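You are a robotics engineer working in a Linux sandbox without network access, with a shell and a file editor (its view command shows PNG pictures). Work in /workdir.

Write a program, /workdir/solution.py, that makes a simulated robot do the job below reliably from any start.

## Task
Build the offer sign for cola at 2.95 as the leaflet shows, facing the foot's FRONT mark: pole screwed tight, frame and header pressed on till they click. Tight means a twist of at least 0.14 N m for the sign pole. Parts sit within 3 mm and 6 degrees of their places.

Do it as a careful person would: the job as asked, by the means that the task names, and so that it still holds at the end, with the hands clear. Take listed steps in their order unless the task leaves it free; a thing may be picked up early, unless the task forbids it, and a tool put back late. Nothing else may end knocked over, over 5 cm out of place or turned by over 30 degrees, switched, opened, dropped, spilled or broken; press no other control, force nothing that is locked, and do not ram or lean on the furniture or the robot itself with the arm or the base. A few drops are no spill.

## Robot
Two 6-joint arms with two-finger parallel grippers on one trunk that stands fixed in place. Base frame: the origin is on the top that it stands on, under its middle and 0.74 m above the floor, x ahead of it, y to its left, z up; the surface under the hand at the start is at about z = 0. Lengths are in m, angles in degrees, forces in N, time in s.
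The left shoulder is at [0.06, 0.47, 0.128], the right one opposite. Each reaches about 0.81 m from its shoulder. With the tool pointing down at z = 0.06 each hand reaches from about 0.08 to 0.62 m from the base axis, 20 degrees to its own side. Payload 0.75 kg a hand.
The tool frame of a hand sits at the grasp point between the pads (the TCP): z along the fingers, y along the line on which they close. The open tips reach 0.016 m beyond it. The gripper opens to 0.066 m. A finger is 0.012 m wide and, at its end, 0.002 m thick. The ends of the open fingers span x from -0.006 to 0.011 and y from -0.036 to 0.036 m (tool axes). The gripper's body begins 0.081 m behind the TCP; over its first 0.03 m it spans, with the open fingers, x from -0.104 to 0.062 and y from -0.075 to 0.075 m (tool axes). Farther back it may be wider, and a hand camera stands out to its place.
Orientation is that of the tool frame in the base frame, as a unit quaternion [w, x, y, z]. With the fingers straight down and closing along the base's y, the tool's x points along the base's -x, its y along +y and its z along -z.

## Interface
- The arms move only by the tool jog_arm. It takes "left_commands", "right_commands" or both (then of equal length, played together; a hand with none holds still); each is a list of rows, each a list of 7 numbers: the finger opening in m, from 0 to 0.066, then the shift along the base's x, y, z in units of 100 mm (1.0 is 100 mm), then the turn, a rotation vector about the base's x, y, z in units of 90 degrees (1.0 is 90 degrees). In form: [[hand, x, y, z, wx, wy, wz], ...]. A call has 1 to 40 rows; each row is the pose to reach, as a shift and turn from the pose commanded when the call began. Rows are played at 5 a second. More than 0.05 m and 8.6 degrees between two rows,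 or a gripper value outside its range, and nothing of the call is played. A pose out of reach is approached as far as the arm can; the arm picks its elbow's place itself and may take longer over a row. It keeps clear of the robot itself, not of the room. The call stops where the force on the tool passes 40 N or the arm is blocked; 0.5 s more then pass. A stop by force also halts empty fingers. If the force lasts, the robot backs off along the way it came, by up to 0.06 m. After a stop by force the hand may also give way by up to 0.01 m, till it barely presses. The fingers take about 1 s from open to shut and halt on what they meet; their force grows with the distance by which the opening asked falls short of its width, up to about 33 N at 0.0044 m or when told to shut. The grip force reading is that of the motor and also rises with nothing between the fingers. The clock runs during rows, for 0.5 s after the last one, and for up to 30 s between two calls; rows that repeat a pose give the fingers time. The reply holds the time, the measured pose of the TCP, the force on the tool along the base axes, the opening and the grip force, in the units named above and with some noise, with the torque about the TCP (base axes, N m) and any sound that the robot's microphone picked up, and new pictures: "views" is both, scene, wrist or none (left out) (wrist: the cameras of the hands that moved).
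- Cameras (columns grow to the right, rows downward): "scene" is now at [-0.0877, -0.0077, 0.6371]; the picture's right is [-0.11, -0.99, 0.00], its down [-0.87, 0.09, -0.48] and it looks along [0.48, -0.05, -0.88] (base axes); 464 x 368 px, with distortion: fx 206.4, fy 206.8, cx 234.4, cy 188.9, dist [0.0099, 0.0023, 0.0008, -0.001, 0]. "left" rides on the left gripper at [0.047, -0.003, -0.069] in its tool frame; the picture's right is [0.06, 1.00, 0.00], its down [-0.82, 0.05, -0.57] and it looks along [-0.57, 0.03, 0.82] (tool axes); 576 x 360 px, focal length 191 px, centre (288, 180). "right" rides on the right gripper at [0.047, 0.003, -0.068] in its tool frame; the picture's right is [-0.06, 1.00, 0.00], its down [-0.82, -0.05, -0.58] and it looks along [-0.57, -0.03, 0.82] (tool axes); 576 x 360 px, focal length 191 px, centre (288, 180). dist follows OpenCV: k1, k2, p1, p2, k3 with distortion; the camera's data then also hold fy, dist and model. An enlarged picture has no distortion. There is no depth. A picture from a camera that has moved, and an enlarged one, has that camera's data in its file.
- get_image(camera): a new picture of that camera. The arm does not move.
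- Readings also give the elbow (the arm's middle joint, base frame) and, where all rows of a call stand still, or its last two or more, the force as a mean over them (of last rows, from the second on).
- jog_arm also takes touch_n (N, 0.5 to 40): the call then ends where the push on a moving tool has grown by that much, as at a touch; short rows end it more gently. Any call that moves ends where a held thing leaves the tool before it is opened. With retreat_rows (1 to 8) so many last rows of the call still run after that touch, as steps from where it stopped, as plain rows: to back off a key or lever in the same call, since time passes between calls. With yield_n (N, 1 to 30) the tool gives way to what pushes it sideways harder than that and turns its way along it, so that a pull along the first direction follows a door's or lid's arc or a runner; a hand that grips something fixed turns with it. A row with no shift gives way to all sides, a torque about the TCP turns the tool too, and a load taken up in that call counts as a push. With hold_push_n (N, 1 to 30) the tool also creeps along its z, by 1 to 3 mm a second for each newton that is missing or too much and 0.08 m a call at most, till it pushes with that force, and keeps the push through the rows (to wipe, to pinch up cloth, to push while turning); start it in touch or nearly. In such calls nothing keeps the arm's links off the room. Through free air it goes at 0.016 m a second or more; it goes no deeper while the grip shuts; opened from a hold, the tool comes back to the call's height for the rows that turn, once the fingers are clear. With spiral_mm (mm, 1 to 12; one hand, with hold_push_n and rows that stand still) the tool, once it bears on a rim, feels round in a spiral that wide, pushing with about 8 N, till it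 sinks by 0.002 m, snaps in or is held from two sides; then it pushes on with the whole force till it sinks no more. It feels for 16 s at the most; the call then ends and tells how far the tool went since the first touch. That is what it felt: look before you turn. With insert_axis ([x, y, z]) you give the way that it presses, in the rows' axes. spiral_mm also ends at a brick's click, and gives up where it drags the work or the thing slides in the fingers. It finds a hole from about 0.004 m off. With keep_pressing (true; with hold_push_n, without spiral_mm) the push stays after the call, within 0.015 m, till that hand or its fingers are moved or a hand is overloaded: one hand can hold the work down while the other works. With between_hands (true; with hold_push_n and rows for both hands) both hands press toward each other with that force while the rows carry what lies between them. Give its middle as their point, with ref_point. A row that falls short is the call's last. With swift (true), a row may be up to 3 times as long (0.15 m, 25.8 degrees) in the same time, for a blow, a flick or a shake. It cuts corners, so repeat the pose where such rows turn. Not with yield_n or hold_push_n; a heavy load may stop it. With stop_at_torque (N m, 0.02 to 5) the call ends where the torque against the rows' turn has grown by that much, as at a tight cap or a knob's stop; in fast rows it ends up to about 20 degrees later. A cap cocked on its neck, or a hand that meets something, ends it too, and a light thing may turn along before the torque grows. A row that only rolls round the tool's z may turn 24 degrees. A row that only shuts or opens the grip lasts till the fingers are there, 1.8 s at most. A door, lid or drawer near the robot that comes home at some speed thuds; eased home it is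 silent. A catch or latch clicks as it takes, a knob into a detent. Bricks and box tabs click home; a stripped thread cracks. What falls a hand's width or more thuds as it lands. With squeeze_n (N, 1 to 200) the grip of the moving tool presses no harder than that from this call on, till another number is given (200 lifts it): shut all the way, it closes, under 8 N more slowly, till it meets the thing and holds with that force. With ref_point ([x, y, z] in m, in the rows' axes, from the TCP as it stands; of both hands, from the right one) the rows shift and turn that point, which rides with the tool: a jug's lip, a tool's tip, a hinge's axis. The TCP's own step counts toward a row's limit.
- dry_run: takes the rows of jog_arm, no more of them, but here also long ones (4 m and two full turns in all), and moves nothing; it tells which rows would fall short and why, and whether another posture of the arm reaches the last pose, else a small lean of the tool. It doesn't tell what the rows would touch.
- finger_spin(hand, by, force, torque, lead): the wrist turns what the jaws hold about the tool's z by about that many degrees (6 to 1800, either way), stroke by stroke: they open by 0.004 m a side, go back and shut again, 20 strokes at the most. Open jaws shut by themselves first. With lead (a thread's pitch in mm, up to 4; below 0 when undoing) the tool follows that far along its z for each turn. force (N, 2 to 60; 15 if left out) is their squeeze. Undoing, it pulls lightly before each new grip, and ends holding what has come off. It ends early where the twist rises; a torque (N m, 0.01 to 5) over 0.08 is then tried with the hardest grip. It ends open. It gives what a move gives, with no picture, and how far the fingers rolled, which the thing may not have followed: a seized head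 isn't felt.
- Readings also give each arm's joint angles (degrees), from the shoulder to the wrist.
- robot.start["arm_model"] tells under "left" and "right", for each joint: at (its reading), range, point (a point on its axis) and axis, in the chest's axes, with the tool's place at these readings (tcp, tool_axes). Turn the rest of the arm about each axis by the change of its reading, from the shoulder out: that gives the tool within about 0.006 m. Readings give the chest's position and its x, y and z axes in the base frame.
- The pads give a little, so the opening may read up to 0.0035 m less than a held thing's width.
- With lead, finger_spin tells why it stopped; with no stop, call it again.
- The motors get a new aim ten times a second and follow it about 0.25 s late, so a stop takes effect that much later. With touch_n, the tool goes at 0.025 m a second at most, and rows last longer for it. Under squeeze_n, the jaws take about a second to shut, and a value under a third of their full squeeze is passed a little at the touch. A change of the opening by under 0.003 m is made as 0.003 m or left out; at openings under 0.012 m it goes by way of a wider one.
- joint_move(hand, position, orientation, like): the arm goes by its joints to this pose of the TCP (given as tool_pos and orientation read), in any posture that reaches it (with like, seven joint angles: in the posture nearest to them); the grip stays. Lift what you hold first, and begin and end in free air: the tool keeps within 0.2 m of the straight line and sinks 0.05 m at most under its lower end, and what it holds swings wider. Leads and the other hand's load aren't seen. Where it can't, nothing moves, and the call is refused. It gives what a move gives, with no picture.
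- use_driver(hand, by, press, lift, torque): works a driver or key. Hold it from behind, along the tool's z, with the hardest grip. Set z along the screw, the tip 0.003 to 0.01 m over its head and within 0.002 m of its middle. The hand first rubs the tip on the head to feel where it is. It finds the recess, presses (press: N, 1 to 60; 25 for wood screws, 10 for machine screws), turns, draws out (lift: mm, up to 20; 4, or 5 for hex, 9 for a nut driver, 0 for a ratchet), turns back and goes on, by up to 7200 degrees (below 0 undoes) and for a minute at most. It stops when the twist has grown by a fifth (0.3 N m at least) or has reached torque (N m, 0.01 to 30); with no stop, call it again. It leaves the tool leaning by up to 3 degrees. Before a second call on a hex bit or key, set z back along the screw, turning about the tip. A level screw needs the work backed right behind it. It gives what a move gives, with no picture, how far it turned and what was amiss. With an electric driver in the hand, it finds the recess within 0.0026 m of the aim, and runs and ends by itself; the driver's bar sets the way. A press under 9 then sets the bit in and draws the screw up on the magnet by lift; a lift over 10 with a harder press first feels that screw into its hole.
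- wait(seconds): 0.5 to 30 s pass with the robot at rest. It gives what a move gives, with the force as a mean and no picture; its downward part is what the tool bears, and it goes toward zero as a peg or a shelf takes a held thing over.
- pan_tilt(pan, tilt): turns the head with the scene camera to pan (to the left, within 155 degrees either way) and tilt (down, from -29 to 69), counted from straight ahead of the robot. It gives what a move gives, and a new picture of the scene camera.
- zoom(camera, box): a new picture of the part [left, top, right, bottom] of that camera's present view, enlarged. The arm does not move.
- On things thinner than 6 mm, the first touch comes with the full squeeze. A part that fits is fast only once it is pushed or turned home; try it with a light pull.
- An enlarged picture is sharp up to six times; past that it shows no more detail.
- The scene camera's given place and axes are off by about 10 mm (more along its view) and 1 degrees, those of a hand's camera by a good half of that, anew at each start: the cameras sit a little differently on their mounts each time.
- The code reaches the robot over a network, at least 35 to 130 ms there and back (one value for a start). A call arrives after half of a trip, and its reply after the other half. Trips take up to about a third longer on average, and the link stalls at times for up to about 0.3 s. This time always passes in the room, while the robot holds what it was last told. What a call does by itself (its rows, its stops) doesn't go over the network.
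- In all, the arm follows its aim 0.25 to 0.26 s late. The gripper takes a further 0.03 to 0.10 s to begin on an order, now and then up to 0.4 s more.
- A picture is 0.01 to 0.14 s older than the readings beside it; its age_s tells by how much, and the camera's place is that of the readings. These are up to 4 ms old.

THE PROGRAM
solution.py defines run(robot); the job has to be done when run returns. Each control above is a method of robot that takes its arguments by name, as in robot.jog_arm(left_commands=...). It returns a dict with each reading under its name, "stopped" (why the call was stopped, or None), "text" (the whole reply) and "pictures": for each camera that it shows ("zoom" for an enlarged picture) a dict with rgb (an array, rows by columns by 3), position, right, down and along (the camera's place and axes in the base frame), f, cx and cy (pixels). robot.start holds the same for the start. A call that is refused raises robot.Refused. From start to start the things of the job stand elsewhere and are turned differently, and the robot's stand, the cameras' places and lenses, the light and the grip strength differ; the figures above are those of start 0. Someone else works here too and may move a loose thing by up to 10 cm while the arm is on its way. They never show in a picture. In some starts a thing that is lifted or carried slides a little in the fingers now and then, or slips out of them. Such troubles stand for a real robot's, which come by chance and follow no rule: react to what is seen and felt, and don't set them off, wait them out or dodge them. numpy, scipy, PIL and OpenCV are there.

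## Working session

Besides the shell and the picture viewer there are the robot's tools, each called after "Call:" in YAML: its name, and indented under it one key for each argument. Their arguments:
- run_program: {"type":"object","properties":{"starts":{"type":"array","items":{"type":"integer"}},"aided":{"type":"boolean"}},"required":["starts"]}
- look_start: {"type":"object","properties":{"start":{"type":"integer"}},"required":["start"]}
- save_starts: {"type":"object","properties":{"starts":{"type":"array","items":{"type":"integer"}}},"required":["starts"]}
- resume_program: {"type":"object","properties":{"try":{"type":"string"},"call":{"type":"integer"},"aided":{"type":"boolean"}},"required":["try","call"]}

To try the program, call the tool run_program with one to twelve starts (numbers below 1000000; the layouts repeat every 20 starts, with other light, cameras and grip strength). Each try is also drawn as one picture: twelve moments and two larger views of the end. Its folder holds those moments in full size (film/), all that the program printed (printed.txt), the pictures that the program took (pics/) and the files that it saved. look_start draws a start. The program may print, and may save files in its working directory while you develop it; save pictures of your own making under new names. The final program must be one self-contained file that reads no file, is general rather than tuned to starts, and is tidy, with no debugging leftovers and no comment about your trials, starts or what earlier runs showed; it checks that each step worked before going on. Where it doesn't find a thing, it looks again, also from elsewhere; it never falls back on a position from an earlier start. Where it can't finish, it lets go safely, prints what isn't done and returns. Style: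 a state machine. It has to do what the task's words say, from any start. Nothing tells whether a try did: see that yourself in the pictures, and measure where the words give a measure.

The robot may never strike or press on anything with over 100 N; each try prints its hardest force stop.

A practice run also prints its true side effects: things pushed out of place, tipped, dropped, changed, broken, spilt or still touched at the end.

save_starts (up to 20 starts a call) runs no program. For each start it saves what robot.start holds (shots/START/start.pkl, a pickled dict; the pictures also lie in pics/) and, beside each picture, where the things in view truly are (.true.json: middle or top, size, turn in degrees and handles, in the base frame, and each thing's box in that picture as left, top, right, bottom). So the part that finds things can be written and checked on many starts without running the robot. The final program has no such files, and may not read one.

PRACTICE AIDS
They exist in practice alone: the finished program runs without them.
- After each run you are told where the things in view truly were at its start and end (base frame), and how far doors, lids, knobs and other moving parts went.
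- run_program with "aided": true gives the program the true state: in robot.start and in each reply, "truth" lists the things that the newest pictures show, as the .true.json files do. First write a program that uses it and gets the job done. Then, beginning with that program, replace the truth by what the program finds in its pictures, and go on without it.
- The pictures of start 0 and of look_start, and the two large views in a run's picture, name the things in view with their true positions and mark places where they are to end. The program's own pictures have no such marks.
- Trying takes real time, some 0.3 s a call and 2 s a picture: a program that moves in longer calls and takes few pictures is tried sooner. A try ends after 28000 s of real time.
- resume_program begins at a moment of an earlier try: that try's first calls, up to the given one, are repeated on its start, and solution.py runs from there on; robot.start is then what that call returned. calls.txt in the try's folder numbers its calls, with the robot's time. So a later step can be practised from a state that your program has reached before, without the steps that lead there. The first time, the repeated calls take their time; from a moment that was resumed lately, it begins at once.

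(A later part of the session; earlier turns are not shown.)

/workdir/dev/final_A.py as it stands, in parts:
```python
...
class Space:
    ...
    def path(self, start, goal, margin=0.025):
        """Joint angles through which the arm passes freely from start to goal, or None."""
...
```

```bash
cd /workdir && cut -c1-220 runs/054_start214/printed.txt | grep -v "q 0.00 off" | head -150; echo ======; grep -n "stopped\|Setback\|^==\|shut" runs/054_start218/printed.txt | cut -c1-220 | head -30
```

```text
    #2 left sees left fingers: q 0.50 off [-8.4 10.4  6.6  0.1 -0.2  0.2] chi 9 
    #4 right sees right fingers: q 0.91 off [ 2.1 -0.   2.1  0.  -0.1  0.4] chi 1 
== survey pole #4 t=2.5 cpu=1 
    #9 examined foot by scene: best 1.17 flipped 0.00 elsewhere 0.70 on None mid [220.6  33.2   2.4] z [0. 0. 1.] y [ 0.2 -1.   0. ] cpu 3
    #9 scene sees foot: q 1.17 off [ -0.   -0.  -13.2  -0.1   0.3  -0. ] chi 1 
    #11 examined holder by scene: best 1.01 flipped 0.63 elsewhere 0.24 on None mid [ 232.9 -222.4    4.7] z [-0. -0.  1.] y [ 1.  -0.2  0. ] cpu 6
    #11 scene sees holder: q 0.61 off [-0.   0.  -6.2  0.2 -0.7 -0. ] chi 4 
    #13 examined frame by scene: best 0.93 flipped 0.84 elsewhere 0.64 on None mid [237.7 365.7   3.9] z [-0.9  0.4 -0.2] y [-0.1  0.1  1. ] cpu 9
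    #13 scene sees frame: q 0.93 off [ 0.   0.2 -3.3 -0.5 -0.1  0. ] chi 1 
    #15 examined header by scene: best 1.25 flipped 0.62 elsewhere 0.00 on None mid [362.1 268.9  18.5] z [-0. -0.  1.] y [1.  0.1 0. ] cpu 12
    #15 scene sees header: q 1.25 off [-0.  -0.  -0.4  0.  -0.7 -0. ] chi 1 
    #16 examined holder by scene: best 1.09 flipped 0.63 elsewhere 0.00 on None mid [ 228.3 -222.5    8.5] z [-0. -0.  1.] y [ 1.  -0.2  0. ] cpu 15
    #16 scene sees holder: q 0.61 off [ 0.   0.  -2.5  0.1 -0.3 -0. ] chi 2 
    #19 examined pole by scene: best 0.73 flipped 0.00 elsewhere 0.26 on None mid [240.  183.6  12.4] z [-0.1 -1.  -0.1] y [ 1.  -0.1 -0. ] cpu 19
    #19 scene sees pole: q 0.73 off [-0.  -0.   0.3  0.   0.   0. ] chi 0 
== pick pole #20 t=8.0 cpu=21 left pad [ 0.  0. 44.] z [ 1.   0.  -0.3] x [-0.3  0.  -1. ] open 42
    #23 examined pole by left: best 0.90 flipped 0.00 elsewhere 0.40 on None mid [235.1 195.5  26.6] z [-0.2 -1.  -0.1] y [ 1.  -0.2 -0. ] cpu 24
    #23 left sees pole: q 0.81 off [ 0.4 -0.7 15.9  1.4 -0.8 -0.2] chi 5 
    #26 left sees pole: q 0.81 off [-0.7  1.8  0.9  0.1 -0.2  0.1] chi 3 
      there? False [  0.4  -0.6 -27.5   0.3   0.1   0.4]
    #30 arrive left: [3.8 0.7 1.6] [2.4 1.5 1.9] [ 2.3 -0.6  0.8] [ 0.6 -0.7  0.3 -0.1  0.2  0.2]
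    #32 left sees pole: q 0.84 off [ 0.2  0.9  1.   0.2  0.  -0. ] chi 1 
      there? True [-0.2 -0.8  1.1 -0.2  0.   0.2]
    #34 left shut on 18.6 force 29.0
    #35 jog_arm t=60.1 stopped=stopped in row 3 (left hand): the held thing left the tool; the commanded pose is now the measured one | 
Setback in pick: the left arm was stopped.
== recover pole #35 t=60.1 cpu=25 
== survey pole #38 t=67.2 cpu=25 
    #39 changes at [388.2 520.6  18.2] [228.7 194.8  47.1]
    #40 scene sees foot: q 0.97 off [-0.1  0.2  0.   0.1  0.1 -0. ] chi 0 
    #40 scene sees frame: q 0.92 off [ 0.2  0.5 -0.2  0.  -0.1  0.1] chi 0 
    #40 scene sees header: q 0.96 off [ 0.1  0.2 -0.   0.  -0.  -0. ] chi 0 
    #44 examined pole by scene: best 0.73 flipped 0.00 elsewhere 0.43 on None mid [234.7 185.1  11.9] z [-0.1 -1.  -0.1] y [ 0.   0.1 -1. ] cpu 33
    #44 scene sees pole: q 0.73 off [ 0.6  0.2 -0.1  0.3 -0.  -0. ] chi 0 
== pick pole #44 t=67.2 cpu=35 left pad [ 0.  0. 44.] z [ 0.   1.  -0.3] x [-0.  -0.3 -1. ] open 42
    #47 examined pole by left: best 0.90 flipped 0.00 elsewhere 0.39 on None mid [227.7 188.3  11.1] z [-0.2 -1.  -0.1] y [-0.   0.1 -1. ] cpu 41
    #47 left sees pole: q 0.82 off [-2.8  2.9 -0.8  0.6  1.3 -4.3] chi 2 
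    #50 left sees pole: q 0.79 off [ 0.1  1.6  0.8 -0.  -0.7 -0.1] chi 2 
      there? False [  1.3  -3.  -23.1   1.1   0.6   0.6]
    #52 arrive left: [ 2.2 -0.3  1.5] [ 0.6 -0.3  0.8  0.3  0.1 -0.2]
    #54 left sees pole: q 0.82 off [ 0.6  1.   0.8 -0.  -0.  -0. ] chi 3 
      there? True [-0.5 -0.8  1.3  0.5  0.  -0.2]
    #56 left shut on 18.6 force 29.7
    #57 jog_arm t=104.1 stopped=stopped in row 4 (left hand): the held thing left the tool; the commanded pose is now the measured one | 
Setback in pick: the left arm was stopped.
== recover pole #57 t=104.1 cpu=42 
== survey pole #62 t=112.7 cpu=42 
    #63 changes at [229.7 194.4  45.1] [ 52.6 344.4  10.8]
    #64 scene sees foot: q 0.87 off [-0.   0.2  0.1  0.2  0.   0. ] chi 0 
    #64 scene sees frame: q 0.92 off [ 0.1  0.2 -0.   0.  -0.1  0. ] chi 0 
    #64 scene sees header: q 0.95 off [ 0.   0.2 -0.   0.   0.   0. ] chi 0 
    #68 examined pole by scene: best 0.74 flipped 0.00 elsewhere 0.27 on None mid [236.2 184.7  12. ] z [-0.3 -1.  -0.1] y [-1.   0.3 -0. ] cpu 50
    #68 scene sees pole: q 0.74 off [-4.1  1.2 -0.3 -0.2 -0.5  7.5] chi 7 
== pick pole #68 t=112.7 cpu=52 left pad [ 0.  0. 44.] z [-1.   0.  -0.3] x [ 0.3  0.  -1. ] open 42
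    #71 examined pole by left: best 0.91 flipped 0.53 elsewhere 0.00 on None mid [232.8 185.   11.8] z [-0.3 -0.9 -0.1] y [-1.   0.3 -0. ] cpu 58
    #71 left sees pole: q 0.83 off [-5.   0.7 -0.4  0.1 -0.1  4.4] chi 2 
    #74 left sees pole: q 0.77 off [-0.4  1.8  0.4  0.2  0.2  0. ] chi 2 
      there? False [  0.2  -0.8 -25.6   0.1  -0.2   0.1]
    #75 arrive left: [ 0.5  0.5 -1.  -0.  -0.1 -0.4]
    #77 left sees pole: q 0.79 off [-0.3  1.   0.4  0.1 -0.  -0. ] chi 2 
      there? True [-0.2  1.  -0.7 -0.1 -0.1 -0.5]
    #79 left shut on 17.4 force 29.0
    #80 jog_arm t=147.1 stopped=stopped in row 3 (left hand): the held thing left the tool; the commanded pose is now the measured one | 
Setback in pick: the left arm was stopped.
== recover pole #80 t=147.1 cpu=59 
== survey pole #85 t=156.5 cpu=59 
    #86 changes at [450.3 504.4  15.4] [228.1 184.7  55.4]
    #87 scene sees foot: q 1.17 off [-0.  -0.   0.1  0.2  0.1 -0. ] chi 0 
    #87 scene sees frame: q 0.92 off [ 0.   0.1 -0.   0.1 -0.1  0. ] chi 0 
    #87 scene sees header: q 0.96 off [ 0. -0.  0.  0. -0. -0.] chi 0 
    #91 examined pole by scene: best 0.71 flipped 0.00 elsewhere 0.28 on None mid [234.2 186.4  11.2] z [-0.4 -0.9 -0.1] y [ 0.   0.1 -1. ] cpu 67
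    #91 scene sees pole: q 0.71 off [-1.3  0.8 -0.9  0.  -0.3  3. ] chi 1 
== pick pole #91 t=156.5 cpu=69 left pad [ 0.  0. 44.] z [ 0.   0.7 -0.7] x [0.  0.7 0.7] open 42
    #94 left sees frame: q 0.83 off [ 14.6 -14.5  -9.8   1.9   2.8  -3.5] chi 24 
    #94 left sees header: q 0.80 off [ 4.2  1.8 -0.2  0.2 -0.   0.3] chi 3 
    #94 examined pole by left: best 0.71 flipped 0.00 elsewhere 0.34 on None mid [236.5 179.9  12. ] z [-0.4 -0.9 -0.1] y [ 0.   0.1 -1. ] cpu 76
    #94 left sees pole: q 0.63 off [ 2.7  5.6 -0.6 -0.3  0.3 -1.7] chi 3 
    #97 left sees pole: q 0.57 off [-0.1 -0.2  0.3  0.  -0.   0.1] chi 0 
      there? False [  0.2   0.5 -21.3  -0.4  -0.4   0.6]
    #99 arrive left: [ 0.9 -1.3  5.2] [ 1.  -0.8  1.6 -0.1 -0.  -0. ]
    #101 left sees pole: q 0.52 off [ 0.2 -0.1  0.6 -0.  -0.1  0.1] chi 1 
      there? True [ 1.3 -0.5  2.  -0.2  0.   0.1]
    #103 left shut on 20.7 force 28.8
    #104 jog_arm t=195.7 stopped=stopped in row 6 (left hand): the held thing left the tool; the commanded pose is now the measured one | 
Setback in pick: the left arm was stopped.
== recover pole #104 t=195.7 cpu=78 
== survey pole #109 t=204.6 cpu=78 
    #110 changes at [232.  185.8  72.6]
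    #111 scene sees foot: q 0.88 off [-0.   0.   0.   0.1  0.1  0.1] chi 0 
    #111 scene sees frame: q 0.93 off [ 0.4  1.3 -0.   0.  -0.  -0.3] chi 1 
    #111 scene sees header: q 0.95 off [-0.8 -0.  -0.1 -0.  -0.   0.2] chi 0 
    #115 examined pole by scene: best 0.70 flipped 0.00 elsewhere 0.29 on None mid [238.5 168.8  11.4] z [-0.3 -0.9 -0.1] y [ 0.9 -0.3  0. ] cpu 87
    #115 scene sees pole: q 0.70 off [ 0.3 -0.2 -0.5  0.2 -0.1  0.5] chi 0 
== pick pole #115 t=204.6 cpu=89 left pad [ 0.  0. 44.] z [ 1.   0.  -0.3] x [-0.3  0.  -1. ] open 42
    #118 examined pole by left: best 0.90 flipped 0.61 elsewhere 0.00 on None mid [230.1 175.3  20.9] z [-0.3 -0.9 -0.1] y [ 0.9 -0.3  0. ] cpu 95
    #118 left sees pole: q 0.82 off [ 6.4 -1.2  9.   0.2 -0.5 -5.6] chi 7 
    #121 left sees pole: q 0.74 off [ 1.5  1.   1.1 -0.2 -0.4  0.1] chi 3 
      there? False [  1.6  -1.4 -24.3   0.3  -0.1  -0.2]
    #124 arrive left: [ 4.5 -1.5 -0.7] [-3.2  1.8  1.1] [-0.1 -0.1  1.   0.1  0.1 -0.2]
    #126 left sees pole: q 0.73 off [ 0.8  1.   1.   0.  -0.1  0.1] chi 3 
      there? True [-1.4 -0.7  1.7  0.1  0.1 -0. ]
    #128 left shut on 20.1 force 28.9
    #131 left sees pole: q 0.48 off [-0.4  5.  -5.2  9.9 -2.7  0.4] chi 15 SLID1 from q 0.21
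== mount pole #131 t=248.1 cpu=97 left pad [-13.5   0.5  47.3] z [ 1.   0.  -0.1] x [-0.1 -0.  -1. ] open 42
    #137 left sees pole: q 0.45 off [-0.6 -1.1 -0.6 -0.3  0.   0.1] chi 2 
    #140 right sees foot: q 1.09 off [-9.1 -1.7  3.4 -0.9  1.7  0.4] chi 0 
    #140 right sees pole: q 0.77 off [ -2.9 -10.1  17.8 -11.9   2.    0.6] chi 7 SLID1 from q 0.24
    #140 MISPLACED [  9.4  -1.3  69.1   2.  -11.7  -0.1] in hand [-10.7  -0.3  15.5   0.3  -1.1   0.5]
    #142 arrive left: [ 1.3  0.5 -3.5] [ 0.5 -0.3 -1.8 -0.3  0.3  0.2]
    #144 arrive left: [ 1.3 -3.1 -1.6] [-0.2 -0.5  0.1 -0.1  0.   0. ]
    #147 left sees foot: q 0.34 off [-0.3  7.2 -6.7  1.3  0.  -1.4] chi 5 REJECTED
    #147 left sees pole: q 0.49 off [  3.    8.2 -10.8  10.2  -3.8  -0.1] chi 3 SLID1 from q 0.30
    #150 right sees foot: q 0.90 off [-0.2 -0.1 -0.1 -0.  -0.   0.1] chi 1 
    #150 right sees pole: q 0.74 off [ -0.3  -8.    7.7 -10.4   2.   -0.3] chi 5 SLID1 from q 0.29
    #150 MISPLACED [-0.2  1.2 16.4  1.5 -0.  -0.1] in hand [-6.8  0.2 15.5  0.1 -0.6  1. ]
      there? True [-0.2  1.2  0.4  1.5 -0.  -0.1]
    #153 jog_arm t=298.4 stopped=stopped in row 7 (left hand): the held thing left the tool; the commanded pose is now the measured one | 
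Setback in mount: the left arm was stopped.
== give_up pole #153 t=298.4 cpu=105 
== finish pole #158 t=313.7 cpu=106 
Not done: pole, frame, cola, two, nine, five, header.
======
3:== survey pole #4 t=2.3 cpu=1 
16:== pick pole #22 t=8.3 cpu=27 left pad [ 0.  0. 44.] z [ 0.7  0.  -0.7] x [0.7 0.  0.7] open 42
24:    #34 left shut on 20.4 force 33.0
26:== mount pole #37 t=63.4 cpu=34 left pad [ 0.8  0.1 43.3] z [ 0.7  0.  -0.7] x [0.7 0.  0.7] open 42
47:== press pole #73 t=136.1 cpu=47 
49:== screw pole #78 t=145.3 cpu=47 
53:    #90 left shut on 28.0 force 18.7
57:    #99 left shut on 27.7 force 18.1
61:    #108 left shut on 27.7 force 19.0
65:    #117 left shut on 27.7 force 18.1
66:    #119 jog_arm t=231.2 stopped=stopped in row 5 (left hand): the torque grew by the amount asked; the commanded pose is now the measured one | 
70:    #127 left shut on 28.0 force 32.9
71:    #128 jog_arm t=247.8 stopped=stopped in row 11 (left hand): the torque grew by the amount asked; the commanded pose is now the measured one | 
73:== check pole #130 t=251.4 cpu=49 
```

```bash
cd /workdir && ls runs/054_start214/fit_00* && python3 dev/mont.py 2 1.3 1 runs/054_start214/fit_002*.jpg runs/054_start214/fit_004*.jpg runs/054_start214/pics/002_zoom.png runs/054_start214/pics/004_zoom.png; cat src/c_vision.py src/e_world.py; grep -n "def fingers" -A22 src/b_shapes.py; grep -h "fingers: q" runs/0[3-5]*/printed.txt | awk '{print $7}' | sort -n | uniq -c
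```

```text
runs/054_start214/fit_002_left fingers.pkl
runs/054_start214/fit_002_left_left_fingers.jpg
runs/054_start214/fit_004_right fingers.pkl
runs/054_start214/fit_004_right_right_fingers.jpg
runs/054_start214/fit_009_foot.pkl
runs/054_start214/fit_009_scene_foot.jpg


# ---------------------------------------------------------------- fitting models to pictures

def read_camera(picture):
    U, _, Vt = np.linalg.svd(np.array([picture["right"], picture["down"], picture["along"]], float).T)
    return pose(picture["position"], U @ Vt)


class View:
    """A picture without distortion, with its camera's pose and the things that block its sight."""

    def __init__(self, picture, T, blockers=()):
        self.rgb, self.T, self.blockers = picture["rgb"], T, blockers
        self.f, self.centre = picture["f"], np.array([picture["cx"], picture["cy"]]) - 0.5
        self.image = cv2.GaussianBlur(self.rgb.astype(np.float32), (0, 0), 0.7)
        self.mask = np.zeros(self.rgb.shape[:2], np.uint8)
        self.mask[4:-4, 4:-4] = 1
        self.novelty, self.depths, self.faint = np.ones(self.mask.shape, np.float32), None, 5

    def project(self, points):
        Q = (points - self.T[:3, 3]) @ self.T[:3, :3]
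        return Q[..., :2] / np.maximum(Q[..., 2:], 1e-3) * self.f + self.centre, Q[..., 2]

    def pixels(self, uv):
        """Rows and columns, kept within the picture."""
        return tuple(np.clip(uv[..., 1 - i], 0, self.mask.shape[i] - 1).astype(int) for i in (0, 1))

    def rays(self, uv):
        return np.c_[(uv - self.centre) / self.f, np.ones(len(uv))] @ self.T[:3, :3].T

    def ground(self, uv, height):
        """Where the rays through these pixels meet a level plane."""
        rays = self.rays(uv)
        return self.T[:3, 3] + rays * (height - self.T[2, 3]) / np.minimum(rays[:, 2:], -0.05)

    def sees(self, points):
        """Which of these points lie in the picture and behind no other thing."""
        uv, depth = self.project(points)
        seen = (depth > 0.02) & (self.mask[self.pixels(uv)] > 0)
        for other, T in self.blockers:
            seen[seen] = other.first_hit(apply(inv(T), self.T[:3, 3]), apply(inv(T), points[seen])) > 0.995
        return seen

    def shades(self, design, points):
        """The picture's brightness at these points, blurred to the fineness of a print."""
        uv, depth = self.project(points)
        green = cv2.GaussianBlur(self.image[..., 1], (0, 0), 0.3 * design.cell * self.f / max(np.median(depth), 0.05))
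        return cv2.remap(green, uv.astype(np.float32), None, cv2.INTER_LINEAR, borderMode=cv2.BORDER_REPLICATE)

    def likeness(self, design, poses, cells=slice(None)):
        """How well (-1 to 1) the picture shows a print, or some of its cells, for each of many poses of its part."""
        values, ink = self.shades(design, apply(np.array(poses), design.points[cells])), design.ink[cells]
        values -= values.mean(1, keepdims=True)
        return values @ unit(ink.mean() - ink) / np.sqrt((values ** 2).sum(1) + 16 * len(ink))

    def prints(self, shape, T):
        """The shape's prints that show, each with its visible cells."""
        eye = apply(inv(T), self.T[:3, 3])
        facing = [design for design in shape.prints if unit(eye - design.points.mean(0)) @ design.normal > 0.25]
        shown = [(design, self.sees(apply(T, design.points))) for design in facing]
        return [(design, cells) for design, cells in shown if cells.mean() > 0.6]

    def credit(self, shape, poses):
        """What the prints that show at the first of these poses speak for each of them, or against it."""
        return sum(((0.5 if design.exact else 0.3) * (self.likeness(design, poses, cells) - 0.35)
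                    for design, cells in self.prints(shape, poses[0])), np.zeros(len(poses)))

    def derivative(self, T, points, normal):
        """How many pixels the points of a part move along these normals as its pose changes."""
        uv, depth = self.project(apply(T, points))
        across = np.c_[normal, -(normal * (uv - self.centre)).sum(1) / self.f]
        gradient = across * (self.f / depth[:, None]) @ self.T[:3, :3].T
        return np.c_[gradient, np.cross(points @ T[:3, :3].T, gradient)]

    def cover(self, points):
        """Leaves out the part of the picture that these points enclose."""
        hull = cv2.convexHull(np.clip(self.project(points)[0], -1e4, 1e4).astype(np.int32))
        cv2.fillConvexPoly(self.mask, hull, 0)

    def trace(self, T, points, along, out):
        """Edge points at one pose or many: their pixel, depth, outward normal and foreshortening."""
        uv, depth = self.project(apply(T, points))
        tangent, outward = (self.project(apply(T, points + d * 1e-4))[0] - uv for d in (along, out))
        length = np.linalg.norm(tangent, axis=-1) * np.maximum(depth, 1e-3) / (1e-4 * self.f)
        normal = unit(tangent[..., ::-1] * [-1, 1])
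        return uv, depth, normal * np.sign((normal * outward).sum(-1))[..., None], np.minimum(length, 1)

    def outline(self, shape, T, step):
        """The shape's visible edge points: place, pixel, depth, outward normal, foreshortening, kind."""
        points, along, out, kind = shape.edges(apply(inv(T), self.T[:3, 3]), step)
        uv, depth, normal, length = self.trace(T, points, along, out)
        seen = (length > 0.1) & self.sees(apply(T, points))
        return [a[seen] for a in (points, uv, depth, normal, length, kind)]

    def explain(self):
        """Maps the depth of the blocking things. Their edges then count for less, faint ones elsewhere for more."""
        grid = np.mgrid[:self.mask.shape[0]:3, :self.mask.shape[1]:3]
        eye, far = self.T[:3, 3], self.T[:3, 3] + self.rays(grid[::-1].reshape(2, -1).T + 1)
        hits = np.min([shape.first_hit(apply(inv(T), eye), apply(inv(T), far)) for shape, T in self.blockers], axis=0)
        depths = np.kron(np.minimum(hits, 9).reshape(grid.shape[1:]), np.ones((3, 3)))
        self.depths, self.faint = self.mask * depths[:len(self.mask), :len(self.mask.T)], 1.5
        for shape, T in self.blockers:
            _, uv, depth, *_ = self.outline(shape, T, 2 * MM)
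            for pixel, radius in zip(uv.round().astype(int).tolist(), 1.5 * MM * self.f / depth):
                cv2.circle(self.novelty, pixel, int(radius) + 1, 0.3, -1)
        return self

    def shows(self, uv, depth):
        """A quick form of sees, for a view that is explained."""
        return depth < self.depths[self.pixels(uv)] + 3 * MM

    def edge_maps(self, tint, blur):
        """For each of twelve sectors, how near each pixel is to an edge that faces that way."""
        gy, gx = np.gradient(self.image @ np.float32(DARK if tint is None else tint))
        size, maps = np.hypot(gx, gy) + 1e-6, []
        strength = self.novelty * size ** 2 / (size ** 2 + self.faint ** 2)
        for c, s in turn(2, np.arange(12) * 30 * DEG)[:, :2, 0].tolist():
            cosine = -(gx * c + gy * s) / size
            response = ((np.abs(cosine) if tint is None else cosine) > 0.92) * strength
            maps.append(cv2.GaussianBlur(cv2.dilate(response, np.ones((blur, blur))), (0, 0), blur))
        return np.where(self.mask > 0, maps, 0.15)


def sector(normal):
    return np.round(np.arctan2(normal[..., 1], normal[..., 0]) / (30 * DEG)).astype(int) % 12


def measure(view, shape, T, reach, step):
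    """For each model edge point, how far off the nearest strong edge of the picture lies.

    Rows: the derivative by the pose (6), the distance and the search width in pixels,
    pixels per metre, the edge's strength (0 to 1), its foreshortening and its kind.
    """
    points, uv, depth, normal, length, kind = view.outline(shape, T, step)
    if not len(points):
        return np.zeros((0, 12))
    width = np.maximum(reach * view.f / depth, 1.5)
    half = int(min(2 * width.max() + 6, 60))
    s, profile = np.arange(-half, half + 1), 0
    for aside in (-2, 0, 2):
        grid = (uv[:, None] + s[:, None] * normal[:, None] + aside * normal[:, None, ::-1] * [-1, 1]).astype(np.float32)
        profile = profile + cv2.remap(view.image, grid, None, cv2.INTER_LINEAR, borderMode=cv2.BORDER_REPLICATE) / 3
    slope = np.gradient(profile, axis=1)
    edge = np.linalg.norm(slope, axis=2) / np.sqrt(3)
    if shape.tint is not None:
        edge[kind == OUTLINE] = np.maximum(-slope[kind == OUTLINE] @ shape.tint, 0)
    edge[kind == MARK] = np.maximum(-slope[kind == MARK].mean(2), 0)
    middle = edge[:, 3:-3]
    crest = (middle >= edge[:, 2:-4]) & (middle > edge[:, 4:-2])
    peak = np.maximum(middle - np.minimum(edge[:, :-6], edge[:, 6:]), 0) * crest
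    power = peak ** 2 / (peak ** 2 + (1.5 if shape.tint is None else 3) ** 2)
    row, best = np.arange(len(peak)), (power * peak ** 0.25 * np.exp(-0.5 * (s[3:-3] / width[:, None]) ** 2)).argmax(1)
    a, b, c = (edge[row, best + i] for i in (2, 3, 4))
    distance = s[best + 3] + np.clip(0.5 * (a - c) / np.minimum(a - 2 * b + c, -1e-6), -0.5, 0.5)
    strength = power[row, best] * view.novelty[view.pixels(uv + distance[:, None] * normal)]
    return np.c_[view.derivative(T, points, normal), distance, width, view.f / depth, strength, length, kind]


def measure_print(view, design, cells, T):
    """Rows like those of edges: for each cell of a print, how far off the picture has its shade."""
    points, ink = apply(T, design.points[cells]), design.ink[cells]
    scale = view.f / view.project(points)[1]
    neighbours = np.array([0 * X, X, -X, Y, -Y])[:, None] @ view.T[:3, :3].T / scale[:, None]
    here, right, left, down, up = view.shades(design, points + neighbours)
    slope = np.c_[right - left, down - up] / 2
    size, one = np.linalg.norm(slope, axis=1) + 1e-6, np.ones(len(ink))
    distance = (np.polyval(np.polyfit(ink, here, 1), ink) - here) / size
    strength = max(view.likeness(design, [T], cells)[0], 0) ** 2 * size ** 2 / (size ** 2 + np.mean(size ** 2))
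    J = view.derivative(T, design.points[cells], unit(slope))
    return np.c_[J, distance, design.cell * scale / 2, scale, strength, one, CREASE * one]


class Fit:
    """A shape's pose fitted to pictures under a prior, with its information and its quality."""

    def __init__(self, views, shape, T, expected, prior, reaches, step):
        self.T, self.quality, self.information = T, 0.0, np.zeros((6, 6))
        for reach in reaches:
            exact = [(design, cells) for design, cells in views[0].prints(shape, self.T) if design.exact]
            rows = np.vstack([measure(view, shape, self.T, reach, step) for view in views]
                             + [measure_print(views[0], design, cells, self.T) for design, cells in exact])
            J, (distance, width, scale, strength, length, kind) = rows[:, :6], rows[:, 6:].T
            main = (kind >= OUTLINE) | (shape.tint is None)
            if length[main].sum() < 6:
                self.quality = 0.0
                return
            weight = strength * length * np.where(main, 0.5, 0.15) / (1 + (0.3 * width) ** 2 + (0.2 * MM * scale) ** 2)
            pull, x = prior @ offset(self.T, expected), np.zeros(6)
            for softness in (1.2, 1.2, 0.6, 0.6, 0.6, 0.6, 0.6):
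                w = weight / (1 + ((distance - J @ x) / (softness * width)) ** 2) ** 2
                self.information = J.T @ (J * w[:, None])
                x = np.linalg.solve(self.information + prior, J.T @ (w * distance) - pull)
            self.T = moved(self.T, x)
            match = strength / (1 + ((distance - J @ x) / (0.6 * width)) ** 4)
            self.quality = np.average(match[main], weights=length[main])
        self.quality += views[0].credit(shape, [self.T])[0]


def guesses(view, shape, T, covariance, step, count=3000, keep=6):
    """Of many poses drawn round T, those whose outline and prints agree best with the picture."""
    points, uv, _, normal, _, kind = view.outline(shape, T, step)
    main = (kind >= OUTLINE) | (shape.tint is None)
    points, uv, normal, kind = (a[main] for a in (points, uv, normal, np.maximum(kind, OUTLINE)))
    if len(points) < 6:
        return [T]
    steps = np.vstack([np.zeros(6), RANDOM.multivariate_normal(np.zeros(6), covariance, count)])
    poses = np.tile(T, (len(steps), 1, 1))
    poses[:, :3, :3], poses[:, :3, 3] = rot(steps[:, 3:]) @ T[:3, :3], T[:3, 3] + steps[:, :3]
    pixels = view.project(apply(poses, points))[0]
    blur, total = int(np.clip(np.median(np.linalg.norm(pixels - uv, axis=2)) / 8, 1, 6)), view.credit(shape, poses)
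    for k in np.unique(kind):
        maps = view.edge_maps(shape.tint if k == OUTLINE else -np.array(DARK), blur)
        total += maps[(sector(normal[kind == k]), *view.pixels(pixels[:, kind == k]))].sum(1) / len(kind)
    return [T, *poses[np.argsort(-total)[:keep]]]


def locate(views, shape, expected, covariance):
    """Finds a shape near its expected pose; the first view shows the most of it."""
    step = 2 * MM if shape.size > 0.1 else MM
    prior = np.linalg.inv(covariance)

    def merit(fit):
        return fit.quality - 0.004 * offset(fit.T, expected) @ prior @ offset(fit.T, expected)

    starts = guesses(views[0], shape, expected, covariance, 2 * step)
    rough = [Fit(views[:1], shape, T, expected, prior, np.array(reaches) * MM, 2 * step)
             for poses, reaches in ((starts[:3], (4, 3, 2, 1, 0.5)), (starts, (1.5, 1, 0.5))) for T in poses]
    return max((Fit(views, shape, fit.T, expected, prior, np.array([0.7, 0.5, 0.3]) * MM, step)
                for fit in sorted(rough, key=merit)[-2:]), key=merit)


# ---------------------------------------------------------------- what the robot knows

ZERO_ERROR = np.array([0.8, 0.8, 0.8, 2.5, 2.5, 3]) * DEG
ZERO_DRIFT = np.array([0.15, 0.2, 0.2, 0.5, 0.5, 0.3]) * DEG


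class Thing:
    """A shape, what it rides on, its reference pose there, and its six places in the filter's state."""

    def __init__(self, shape, parent, reference, index):
        self.shape, self.parent, self.reference, self.index = shape, parent, reference, index


class World:
    """A Kalman filter over the joints' zero errors, the cameras' mounts and the poses of the things.

    A thing's pose counts from its parent: the base (None), a hand or another thing.
    """

    def __init__(self):
        self.x, self.P, self.things, self.slots, self.joints = np.zeros(0), np.zeros((0, 0)), {}, {}, {}
        self.zero = {hand: self.grow(ZERO_ERROR) for hand in HANDS}
        self.mount = {hand: self.grow(spread(5, 5, 5, 0.6, 0.6, 0.6)) for hand in HANDS}
        self.mount["scene"] = self.grow(spread(8, 8, 12, 1, 1, 1))

    def grow(self, sigma):
        self.x, self.P = np.r_[self.x, np.zeros(6)], np.pad(self.P, (0, 6))
        index = np.arange(len(self.x) - 6, len(self.x))
        self.P[index, index] = sigma ** 2
        return index

    def put(self, name, shape, parent, T, sigma):
        """Sets a thing down at T in its parent's frame, forgetting where it was."""
        if name not in self.slots:
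            self.slots[name] = self.grow(sigma)
        index = self.slots[name]
        self.x[index], self.P[index], self.P[:, index] = 0, 0, 0
        self.P[index, index] = sigma ** 2
        self.things[name] = Thing(shape, parent, T, index)

    def doubt(self, name, sigma):
        index = self.things[name].index
        self.P[index, index] += sigma ** 2

    def loosen(self, hand, angle):
        """The joints' errors change with the posture; angle is how far the arm moves."""
        self.P[self.zero[hand], self.zero[hand]] += ZERO_DRIFT ** 2 * min(angle, 1)

    def distrust(self, hand):
        """A wrong fit may have misled what is known of the joints' errors."""
        self.P[self.zero[hand], self.zero[hand]] += (ZERO_ERROR / 3) ** 2

    def relative(self, name, x=None):
        """A thing's pose in its parent's frame. What a hand holds turns about the fingers."""
        thing = self.things[name]
        step = (self.x if x is None else x)[thing.index]
        return moved(np.eye(4), step) @ thing.reference if thing.parent in HANDS else moved(thing.reference, step)

    def place(self, name, x=None):
        """The true pose of a thing or of a hand's tool in the base frame."""
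        x = self.x if x is None else x
        if name is None:
            return np.eye(4)
        if name in HANDS:
            return tool_at(name, self.joints[name] + x[self.zero[name]])
        return self.place(self.things[name].parent, x) @ self.relative(name, x)

    def lineage(self, name):
        """The name and all that it rides on."""
        if name is None:
            return []
        return [name] + ([] if name in HANDS else self.lineage(self.things[name].parent))

    def riders(self, name):
        """All that rides on a thing or a hand."""
        direct = [other for other, thing in self.things.items() if thing.parent == name]
        return direct + [rider for other in direct for rider in self.riders(other)]

    def camera(self, camera, nominal, x=None):
        """A camera's true pose, from its nominal one in the tool frame (scene: in the base frame)."""
        error = moved(np.eye(4), (self.x if x is None else x)[self.mount[camera]])
        return self.place(camera if camera in HANDS else None, x) @ nominal @ error

    def expect(self, name, camera, nominal):
        """How the pose in which a camera sees a thing varies with the filter's state."""
        expected, eye = self.place(name), self.camera(camera, nominal)
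        blocks = [self.zero[n] if n in HANDS else self.things[n].index for n in self.lineage(name)]
        J = np.zeros((6, len(self.x)))
        for i in np.unique(np.r_[(*blocks, self.mount[camera], self.zero.get(camera, []))]).astype(int):
            x = self.x + 1e-6 * (np.arange(len(self.x)) == i)
            J[:, i] = offset(eye @ inv(self.camera(camera, nominal, x)) @ self.place(name, x), expected) / 1e-6
        slack = spread(0.15, 0.15, 0.15, 0.1, 0.1, 0.1) * (1 if camera in HANDS else 4)
        return J, J @ self.P @ J.T + np.diag(slack ** 2)

    def learn(self, name, J, covariance, fit, blur):
        """Takes in a fit that was made under this covariance; blur is the covariance of the fit's own errors."""
        prior, soften = np.linalg.inv(covariance), np.linalg.inv(np.eye(6) + fit.information @ blur)
        posterior, gain = np.linalg.inv(prior + soften @ fit.information), self.P @ J.T @ prior
        self.x = self.x + gain @ posterior @ soften @ (prior + fit.information) @ offset(fit.T, self.place(name))
        self.P = self.P - gain @ (covariance - posterior) @ gain.T
        self.P = (self.P + self.P.T) / 2

    def hand_to(self, name, parent, sigma):
        """Makes a thing ride on another parent from where it is."""
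        self.put(name, self.things[name].shape, parent, inv(self.place(parent)) @ self.place(name), sigma)

    def carried(self, hand):
        return [name for name in self.riders(hand) if name in SHAPES]
134:def fingers(width):
135-    """The outline of both fingertips as the hand's own camera sees it, in the tool frame."""
136-    wires = []
137-    for side in (-1, 1):
138-        for a, b, out in (((7, 0, 16), (-1.4, 0, 16), (0, -1, 0.5)),
139-                          ((7.8 + 0.6, 2.7, 13), (7.8 + 4.3, 11.1, -6), (1, 1, 1)),
140-                          ((-2.2 - 1.4, 0.35, 12), (-2.2 - 12.4, 3.4, -19), (-1, -1, 0))):
141-            a, b = ((np.array(p) + [0, width / MM / 2, 0]) * [1, side, 1] for p in (a, b))
142-            wires.append((a, b, np.array(out) * [1, side, 1], OUTLINE))
143-    return Shape(wires=wires, tint=DARK)
144-
145-
146-OFFER = """
147-..............................................................
148-.+#+#+-###+-##++-###+-#--###--#-.....+###-+##+-###-+##+-####-.
149-.+#----#-+#-#+..+#-+#+#--#+#--#+....-#+-#-+#-.-#+..+#..-#++#-.
150-..+#+.-####-###-+#-..-#-+#-#+-#+....-#+-#-+##+-###-+##+-####..
151-.-+-#+-#+-.-#+..+#-+#+#-+#+#+-#+....-#+-#-+#..-#+..+#-.-#++#-.
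152-.+#+#++#-..-##+-+#+##+#++#+##-#+--..-#++#-+#..-#+..+#+--#++#-.
153-..-+-.---...-+--.-+---+---.---+++-...-++-.--...+-..-++------..
154-"""
155-DIGITS = """
156-...---.. ........ ..----.. .------. ........
      2 0.50
      1 0.80
      1 0.81
      2 0.85
      1 0.86
      1 0.89
      5 0.91
     12 0.92
      5 0.93
      8 0.94
      7 0.95
      8 0.96
      8 0.97
      7 0.98
     12 0.99
```

View /workdir/pics/m.png

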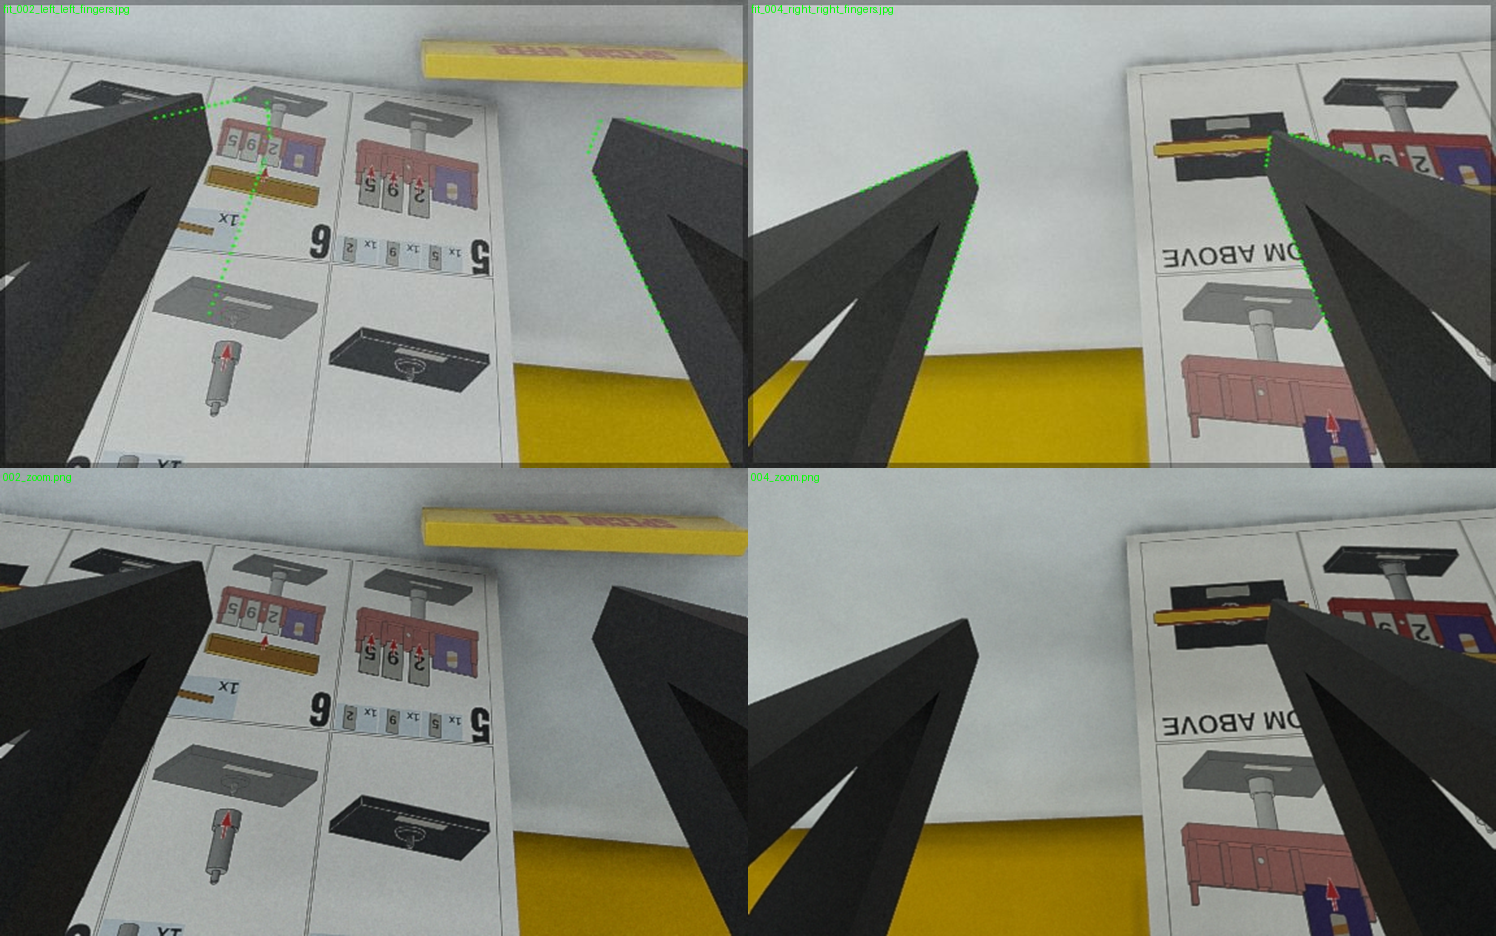

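```bash
cd /workdir && grep "fingers: q 0.50" runs/0[3-5]*/printed.txt; cat dev/lib.py; ls shots | tr '\n' ' '; grep -h "fingers: q" runs/0[3-5]*/printed.txt | sed 's/.*sees//' | sort -u | head -80; cat runs/054_start214/pics/000_left.json
```

```text
runs/039_start103/printed.txt:    #4 right sees right fingers: q 0.50 off [-7.9 -1.3 -0.3  0.2 -0.2  0.1] chi 3 
runs/054_start214/printed.txt:    #2 left sees left fingers: q 0.50 off [-8.4 10.4  6.6  0.1 -0.2  0.2] chi 9 
import glob,pickle,sys,time
for f in sorted(glob.glob('/workdir/src/[a-y]_*.py')): exec(compile(open(f).read(),f,'exec'))
from PIL import Image
np.set_printoptions(precision=3,suppress=True,linewidth=200)
def q2R(q): return Rotation.from_quat([*q[1:],q[0]]).as_matrix()
def sheet(ims,cols=3,out='/workdir/pics/m.png'):
    h=max(i.shape[0] for i in ims);w=max(i.shape[1] for i in ims)
    W=np.zeros((h*((len(ims)+cols-1)//cols),w*cols,3),np.uint8)
    for k,i in enumerate(ims): W[k//cols*h:k//cols*h+i.shape[0],k%cols*w:k%cols*w+i.shape[1]]=i
    Image.fromarray(W).save(out)
def gam(im,g=0.6): return (255*(im/255.)**g).astype(np.uint8)
SHOW = np.array([1e3] * 3 + [1 / DEG] * 3)
SH=SHAPES
def loadfit(run,n,name=''):
    cam,name,vs,bl,E,cov,T=pickle.load(open(glob.glob(f'/workdir/runs/{run}*/fit_{n:03d}*{name}.pkl')[0],'rb'))
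    V=[]
    for rgb,f,c,Tc,mask in vs:
        v=View(dict(rgb=rgb,f=f,cx=c[0]+.5,cy=c[1]+.5),Tc,[(SH[k],U) for k,U in bl if k in SH]);v.mask=mask;V.append(v)
    return V,bl,E,cov,T
def draw(view,items,scale=1,box=None,g=.7):
    im=cv2.resize(gam(view.rgb,g),None,fx=scale,fy=scale,interpolation=cv2.INTER_CUBIC)
    for shape,T in items:
        pts,uv,depth,n,l,kind=view.outline(shape,T,MM)
        for (u,v),k in zip((uv+.5)*scale-.5,kind): cv2.circle(im,(int(u*16),int(v*16)),14,[(0,255,255),(0,0,255),(0,255,0),(255,0,255)][k],-1,cv2.LINE_AA,4)
    return im if box is None else im[box[1]*scale:box[3]*scale,box[0]*scale:box[2]*scale]
0 1 10 11 12 13 14 15 16 17 18 19 2 3 4 47 5 6 60 61 62 63 64 65 66 67 68 69 7 70 71 72 73 74 75 76 77 78 8 9  left fingers: q 0.50 off [-8.4 10.4  6.6  0.1 -0.2  0.2] chi 9 
 left fingers: q 0.80 off [-3.1 -1.8  9.9 -0.4  0.3  0. ] chi 5 
 left fingers: q 0.81 off [ 2.1 -1.  -3.8 -0.1  0.  -0.1] chi 1 
 left fingers: q 0.85 off [  1.5   3.2 -10.5   0.4   0.2  -0.7] chi 6 
 left fingers: q 0.85 off [  6.    1.  -14.6  -0.2   0.2  -0.2] chi 10 
 left fingers: q 0.86 off [ 0.5  6.8 -7.5 -0.  -0.1 -0.5] chi 5 
 left fingers: q 0.92 off [  1.5   2.3 -11.6  -0.2   0.1  -0.4] chi 6 
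 left fingers: q 0.92 off [ 3.8  3.8  2.7 -0.2 -0.5  0.1] chi 2 
 left fingers: q 0.92 off [-5.1 -0.3  0.4  0.  -0.2  0.1] chi 1 
 left fingers: q 0.92 off [-5.2  1.3  4.1  0.2 -0.1 -0.3] chi 2 
 left fingers: q 0.93 off [-1.3  1.4  1.3  0.3  0.3 -0.2] chi 1 
 left fingers: q 0.93 off [-4.1  2.1 11.2 -0.4 -0.4 -0.1] chi 7 
 left fingers: q 0.93 off [-4.5  3.3  0.5 -0.4 -0.1  0.2] chi 2 
 left fingers: q 0.94 off [ 2.1 -1.  -3.7 -0.2 -0.1 -0.1] chi 1 
 left fingers: q 0.94 off [-12.3   0.1  12.    0.7  -0.1  -0.7] chi 14 
 left fingers: q 0.94 off [-3.9 -2.5  3.  -0.2 -0.1  0.1] chi 1 
 left fingers: q 0.95 off [-0.2 -0.8 -4.7 -0.   0.  -0.1] chi 1 
 left fingers: q 0.95 off [-7.3 -1.7  7.3  0.   0.2 -0.7] chi 6 
 left fingers: q 0.95 off [-8.3 -2.8  0.1 -0.6  0.   0.3] chi 4 
 left fingers: q 0.96 off [ 6.2  4.1 -4.9  0.1  0.  -0.1] chi 3 
 left fingers: q 0.96 off [ 6.5  0.5  1.8 -0.2 -0.2 -0.1] chi 2 
 left fingers: q 0.97 off [-5.1  1.3  3.9  0.2 -0.2 -0.3] chi 2 
 left fingers: q 0.97 off [-9.9  1.7 -0.8  0.1  0.1 -0. ] chi 4 
 left fingers: q 0.98 off [-2.9 -0.9 13.9  0.3  0.  -0.7] chi 9 
 left fingers: q 0.98 off [-7.4  5.5  8.5  0.2  0.2  0.1] chi 6 
 left fingers: q 0.99 off [ 1.3 -5.2 -4.5 -0.2 -0.3 -0. ] chi 2 
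 left fingers: q 0.99 off [ 2.3  5.9 -1.3  0.4 -0.1 -0.1] chi 2 
 left fingers: q 0.99 off [-12.1   8.8   8.3   0.3   0.1   0.2] chi 12 
 left fingers: q 0.99 off [-2.7  5.1  2.1 -0.   0.2  0.4] chi 2 
 left fingers: q 0.99 off [-2.9  5.6  0.1  0.3 -0.3  0.2] chi 2 
 right fingers: q 0.50 off [-7.9 -1.3 -0.3  0.2 -0.2  0.1] chi 3 
 right fingers: q 0.89 off [ 4.4 -2.5 -7.8  0.2 -0.   0.2] chi 4 
 right fingers: q 0.91 off [ 2.1 -0.   2.1  0.  -0.1  0.4] chi 1 
 right fingers: q 0.91 off [ 2.2  1.1 -4.4  0.   0.1  0.4] chi 1 
 right fingers: q 0.91 off [-1.   3.4  1.9 -0.  -0.1  0.3] chi 1 
 right fingers: q 0.92 off [ 1.4  4.6 -4.3  0.2 -0.1  0.3] chi 2 
 right fingers: q 0.92 off [ 4.  -2.8 -6.1  0.2 -0.2  0.3] chi 3 
 right fingers: q 0.94 off [ 0.8 -4.6  2.3 -0.   0.  -0.1] chi 1 
 right fingers: q 0.94 off [ 2.6  4.3  2.8  0.4 -0.1  0. ] chi 2 
 right fingers: q 0.94 off [ 6.9 -1.5 -7.   0.  -0.1  0.4] chi 4 
 right fingers: q 0.94 off [-0.  -6.7  2.  -0.   0.2 -0.5] chi 2 
 right fingers: q 0.95 off [ 0.7 -2.7 -2.4  0.3 -0.1  0.1] chi 1 
 right fingers: q 0.95 off [ 1.7 -3.5 -4.5 -0.   0.1  0.2] chi 2 
 right fingers: q 0.95 off [-2.6  3.5 -0.5  0.   0.   0.4] chi 1 
 right fingers: q 0.96 off [ 0.5 -4.8  0.8  0.4 -0.  -0. ] chi 1 
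 right fingers: q 0.96 off [ 1.5 -1.7 -7.3 -0.  -0.1  0.4] chi 3 
 right fingers: q 0.96 off [-0.5  2.7 -4.  -0.   0.3  0.2] chi 1 
 right fingers: q 0.97 off [ 0.1  4.   7.3 -0.  -0.   0.3] chi 3 
 right fingers: q 0.97 off [ 3.5  2.2 -9.1  0.1  0.2  0.1] chi 4 
 right fingers: q 0.97 off [-1.2  1.1 11.5 -0.1  0.2  0.6] chi 6 
 right fingers: q 0.97 off [-4.6 -3.5  2.3 -0.5  0.   0.3] chi 2 
 right fingers: q 0.98 off [ 2.2 -0.4  4.   0.3  0.1 -0. ] chi 1 
 right fingers: q 0.98 off [-0.9  3.4  1.5  0.  -0.2  0.3] chi 1 
 right fingers: q 0.98 off [-12.    2.8  11.2   0.6  -0.2   0.4] chi 12 
 right fingers: q 0.98 off [-2.8  2.9  3.9  0.5  0.2  0.5] chi 2 
 right fingers: q 0.99 off [ 0.  -1.  -1.   0.  -0.2  0.1] chi 0 
 right fingers: q 0.99 off [ 2.1 -0.8 -1.8  0.2  0.3 -0.3] chi 1 
 right fingers: q 0.99 off [-0.   1.8 -4.2  0.   0.2 -0. ] chi 1 
 right fingers: q 0.99 off [-4.2 -7.3 -8.7  0.3  0.3 -0.1] chi 6 
 right fingers: q 0.99 off [10.4  4.4 -5.2 -0.  -0.2  0.4] chi 6 
{"position": [0.2768, 0.1379, 0.3326], "right": [-0.0563, 0.9983, 0.0156], "down": [0.8228, 0.0375, 0.5671], "along": [0.5656, 0.0447, -0.8235], "f": 191.1, "cx": 288.0, "cy": 180.0, "age_s": 0.05}
```

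```bash
cd /workdir && export OMP_NUM_THREADS=1 OPENBLAS_NUM_THREADS=1 && cat runs/054_start214/pics/002_zoom.json && cat > dev/t_fing.py <<'E'
exec(open('/workdir/dev/lib.py').read())
import json,os,re
def load(f):
    d=json.load(open(f[:-3]+'json')); d['rgb']=np.array(Image.open(f).convert('RGB')); return d
runs={}
for r in sorted(glob.glob('/workdir/runs/0[1-9]*_start*')):
    c=open(r+'/calls.txt').read().split('\n') if os.path.exists(r+'/calls.txt') else []
    if len(c)>4 and [l.split()[-1] for l in c[:5] if l.split() and l.split()[0].isdigit()][:4]==['wait','zoom','wait','zoom'] and os.path.exists(r+'/pics/004_zoom.png'): runs[int(r.split('start')[-1])]=r
print(len(runs))
pickle.dump(runs,open('/workdir/dev/fing_runs.pkl','wb'))
print(open(list(runs.values())[0]+'/calls.txt').read()[:300])
E
python3 dev/t_fing.py; python3 - <<'E'
import pickle
d=pickle.load(open('/workdir/shots/60/start.pkl','rb'))
print(d.keys()); print({k:(v if k!='rgb' else v.shape) for k,v in d['pictures']['left'].items()})
E
```

```text
{"position": [0.2768, 0.1379, 0.3326], "right": [-0.0565, 0.9983, 0.0155], "down": [0.8227, 0.0377, 0.5672], "along": [0.5656, 0.0448, -0.8235], "f": 325.5, "cx": 292.0, "cy": 153.5, "age_s": 0.053}41
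1 1.1 s wait
2 1.2 s zoom
3 2.5 s wait
4 2.6 s zoom
5 5.5 s jog_arm
6 8.2 s jog_arm
7 8.3 s zoom
8 9.9 s zoom
9 10.0 s zoom
10 11.3 s zoom
11 11.4 s zoom
12 13.9 s zoom
13 14.1 s zoom
14 14.6 s zoom
15 14.7 s zoom
16 18.9 s zoom
17 19.3 s zoom
18 21.2 s zoom
19 21.4 s zoom
20 21.5 s zoom
21 26.8 s z
dict_keys(['stopped', 'text', 't', 'left_tool_pos', 'left_orientation', 'left_force', 'left_torque', 'left_width', 'left_finger_force', 'left_joint angles', 'left_elbow', 'right_tool_pos', 'right_orientation', 'right_force', 'right_torque', 'right_width', 'right_finger_force', 'right_joint angles', 'right_elbow', 'chest position', 'chest axes', 'head pan, tilt', 'pictures', 'arm_model'])
{'position': array([ 0.2408, -0.0064,  0.2799]), 'right': array([-0.0547,  0.9983,  0.0179]), 'down': array([0.8212, 0.0348, 0.5696]), 'along': array([ 0.568 ,  0.0459, -0.8218]), 'f': 191.1, 'cx': 288.0, 'cy': 180.0, 'age_s': 0.033, 'rgb': (360, 576, 3)}
```

Call:
save_starts:
  starts: [214,103,300,301,302,303,304,305,306,307,308,309,310,311,312,313,314,315,316,317]

```text
shots/214: start.pkl, pics/000_scene.true.json, pics/000_right.true.json, pics/000_left.true.json
shots/103: start.pkl, pics/000_scene.true.json, pics/000_right.true.json, pics/000_left.true.json
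shots/300: start.pkl, pics/000_scene.true.json, pics/000_right.true.json, pics/000_left.true.json
shots/301: start.pkl, pics/000_scene.true.json, pics/000_right.true.json, pics/000_left.true.json
shots/302: start.pkl, pics/000_scene.true.json, pics/000_right.true.json, pics/000_left.true.json
shots/303: start.pkl, pics/000_scene.true.json, pics/000_right.true.json, pics/000_left.true.json
shots/304: start.pkl, pics/000_scene.true.json, pics/000_right.true.json, pics/000_left.true.json
shots/305: start.pkl, pics/000_scene.true.json, pics/000_right.true.json, pics/000_left.true.json
shots/306: start.pkl, pics/000_scene.true.json, pics/000_right.true.json, pics/000_left.true.json
shots/307: start.pkl, pics/000_scene.true.json, pics/000_right.true.json, pics/000_left.true.json
shots/308: start.pkl, pics/000_scene.true.json, pics/000_right.true.json, pics/000_left.true.json
shots/309: start.pkl, pics/000_scene.true.json, pics/000_right.true.json, pics/000_left.true.json
shots/310: start.pkl, pics/000_scene.true.json, pics/000_right.true.json, pics/000_left.true.json
shots/311: start.pkl, pics/000_scene.true.json, pics/000_right.true.json, pics/000_left.true.json
shots/312: start.pkl, pics/000_scene.true.json, pics/000_right.true.json, pics/000_left.true.json
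shots/313: start.pkl, pics/000_scene.true.json, pics/000_right.true.json, pics/000_left.true.json
shots/314: start.pkl, pics/000_scene.true.json, pics/000_right.true.json, pics/000_left.true.json
shots/315: start.pkl, pics/000_scene.true.json, pics/000_right.true.json, pics/000_left.true.json
shots/316: start.pkl, pics/000_scene.true.json, pics/000_right.true.json, pics/000_left.true.json
shots/317: start.pkl, pics/000_scene.true.json, pics/000_right.true.json, pics/000_left.true.json
```

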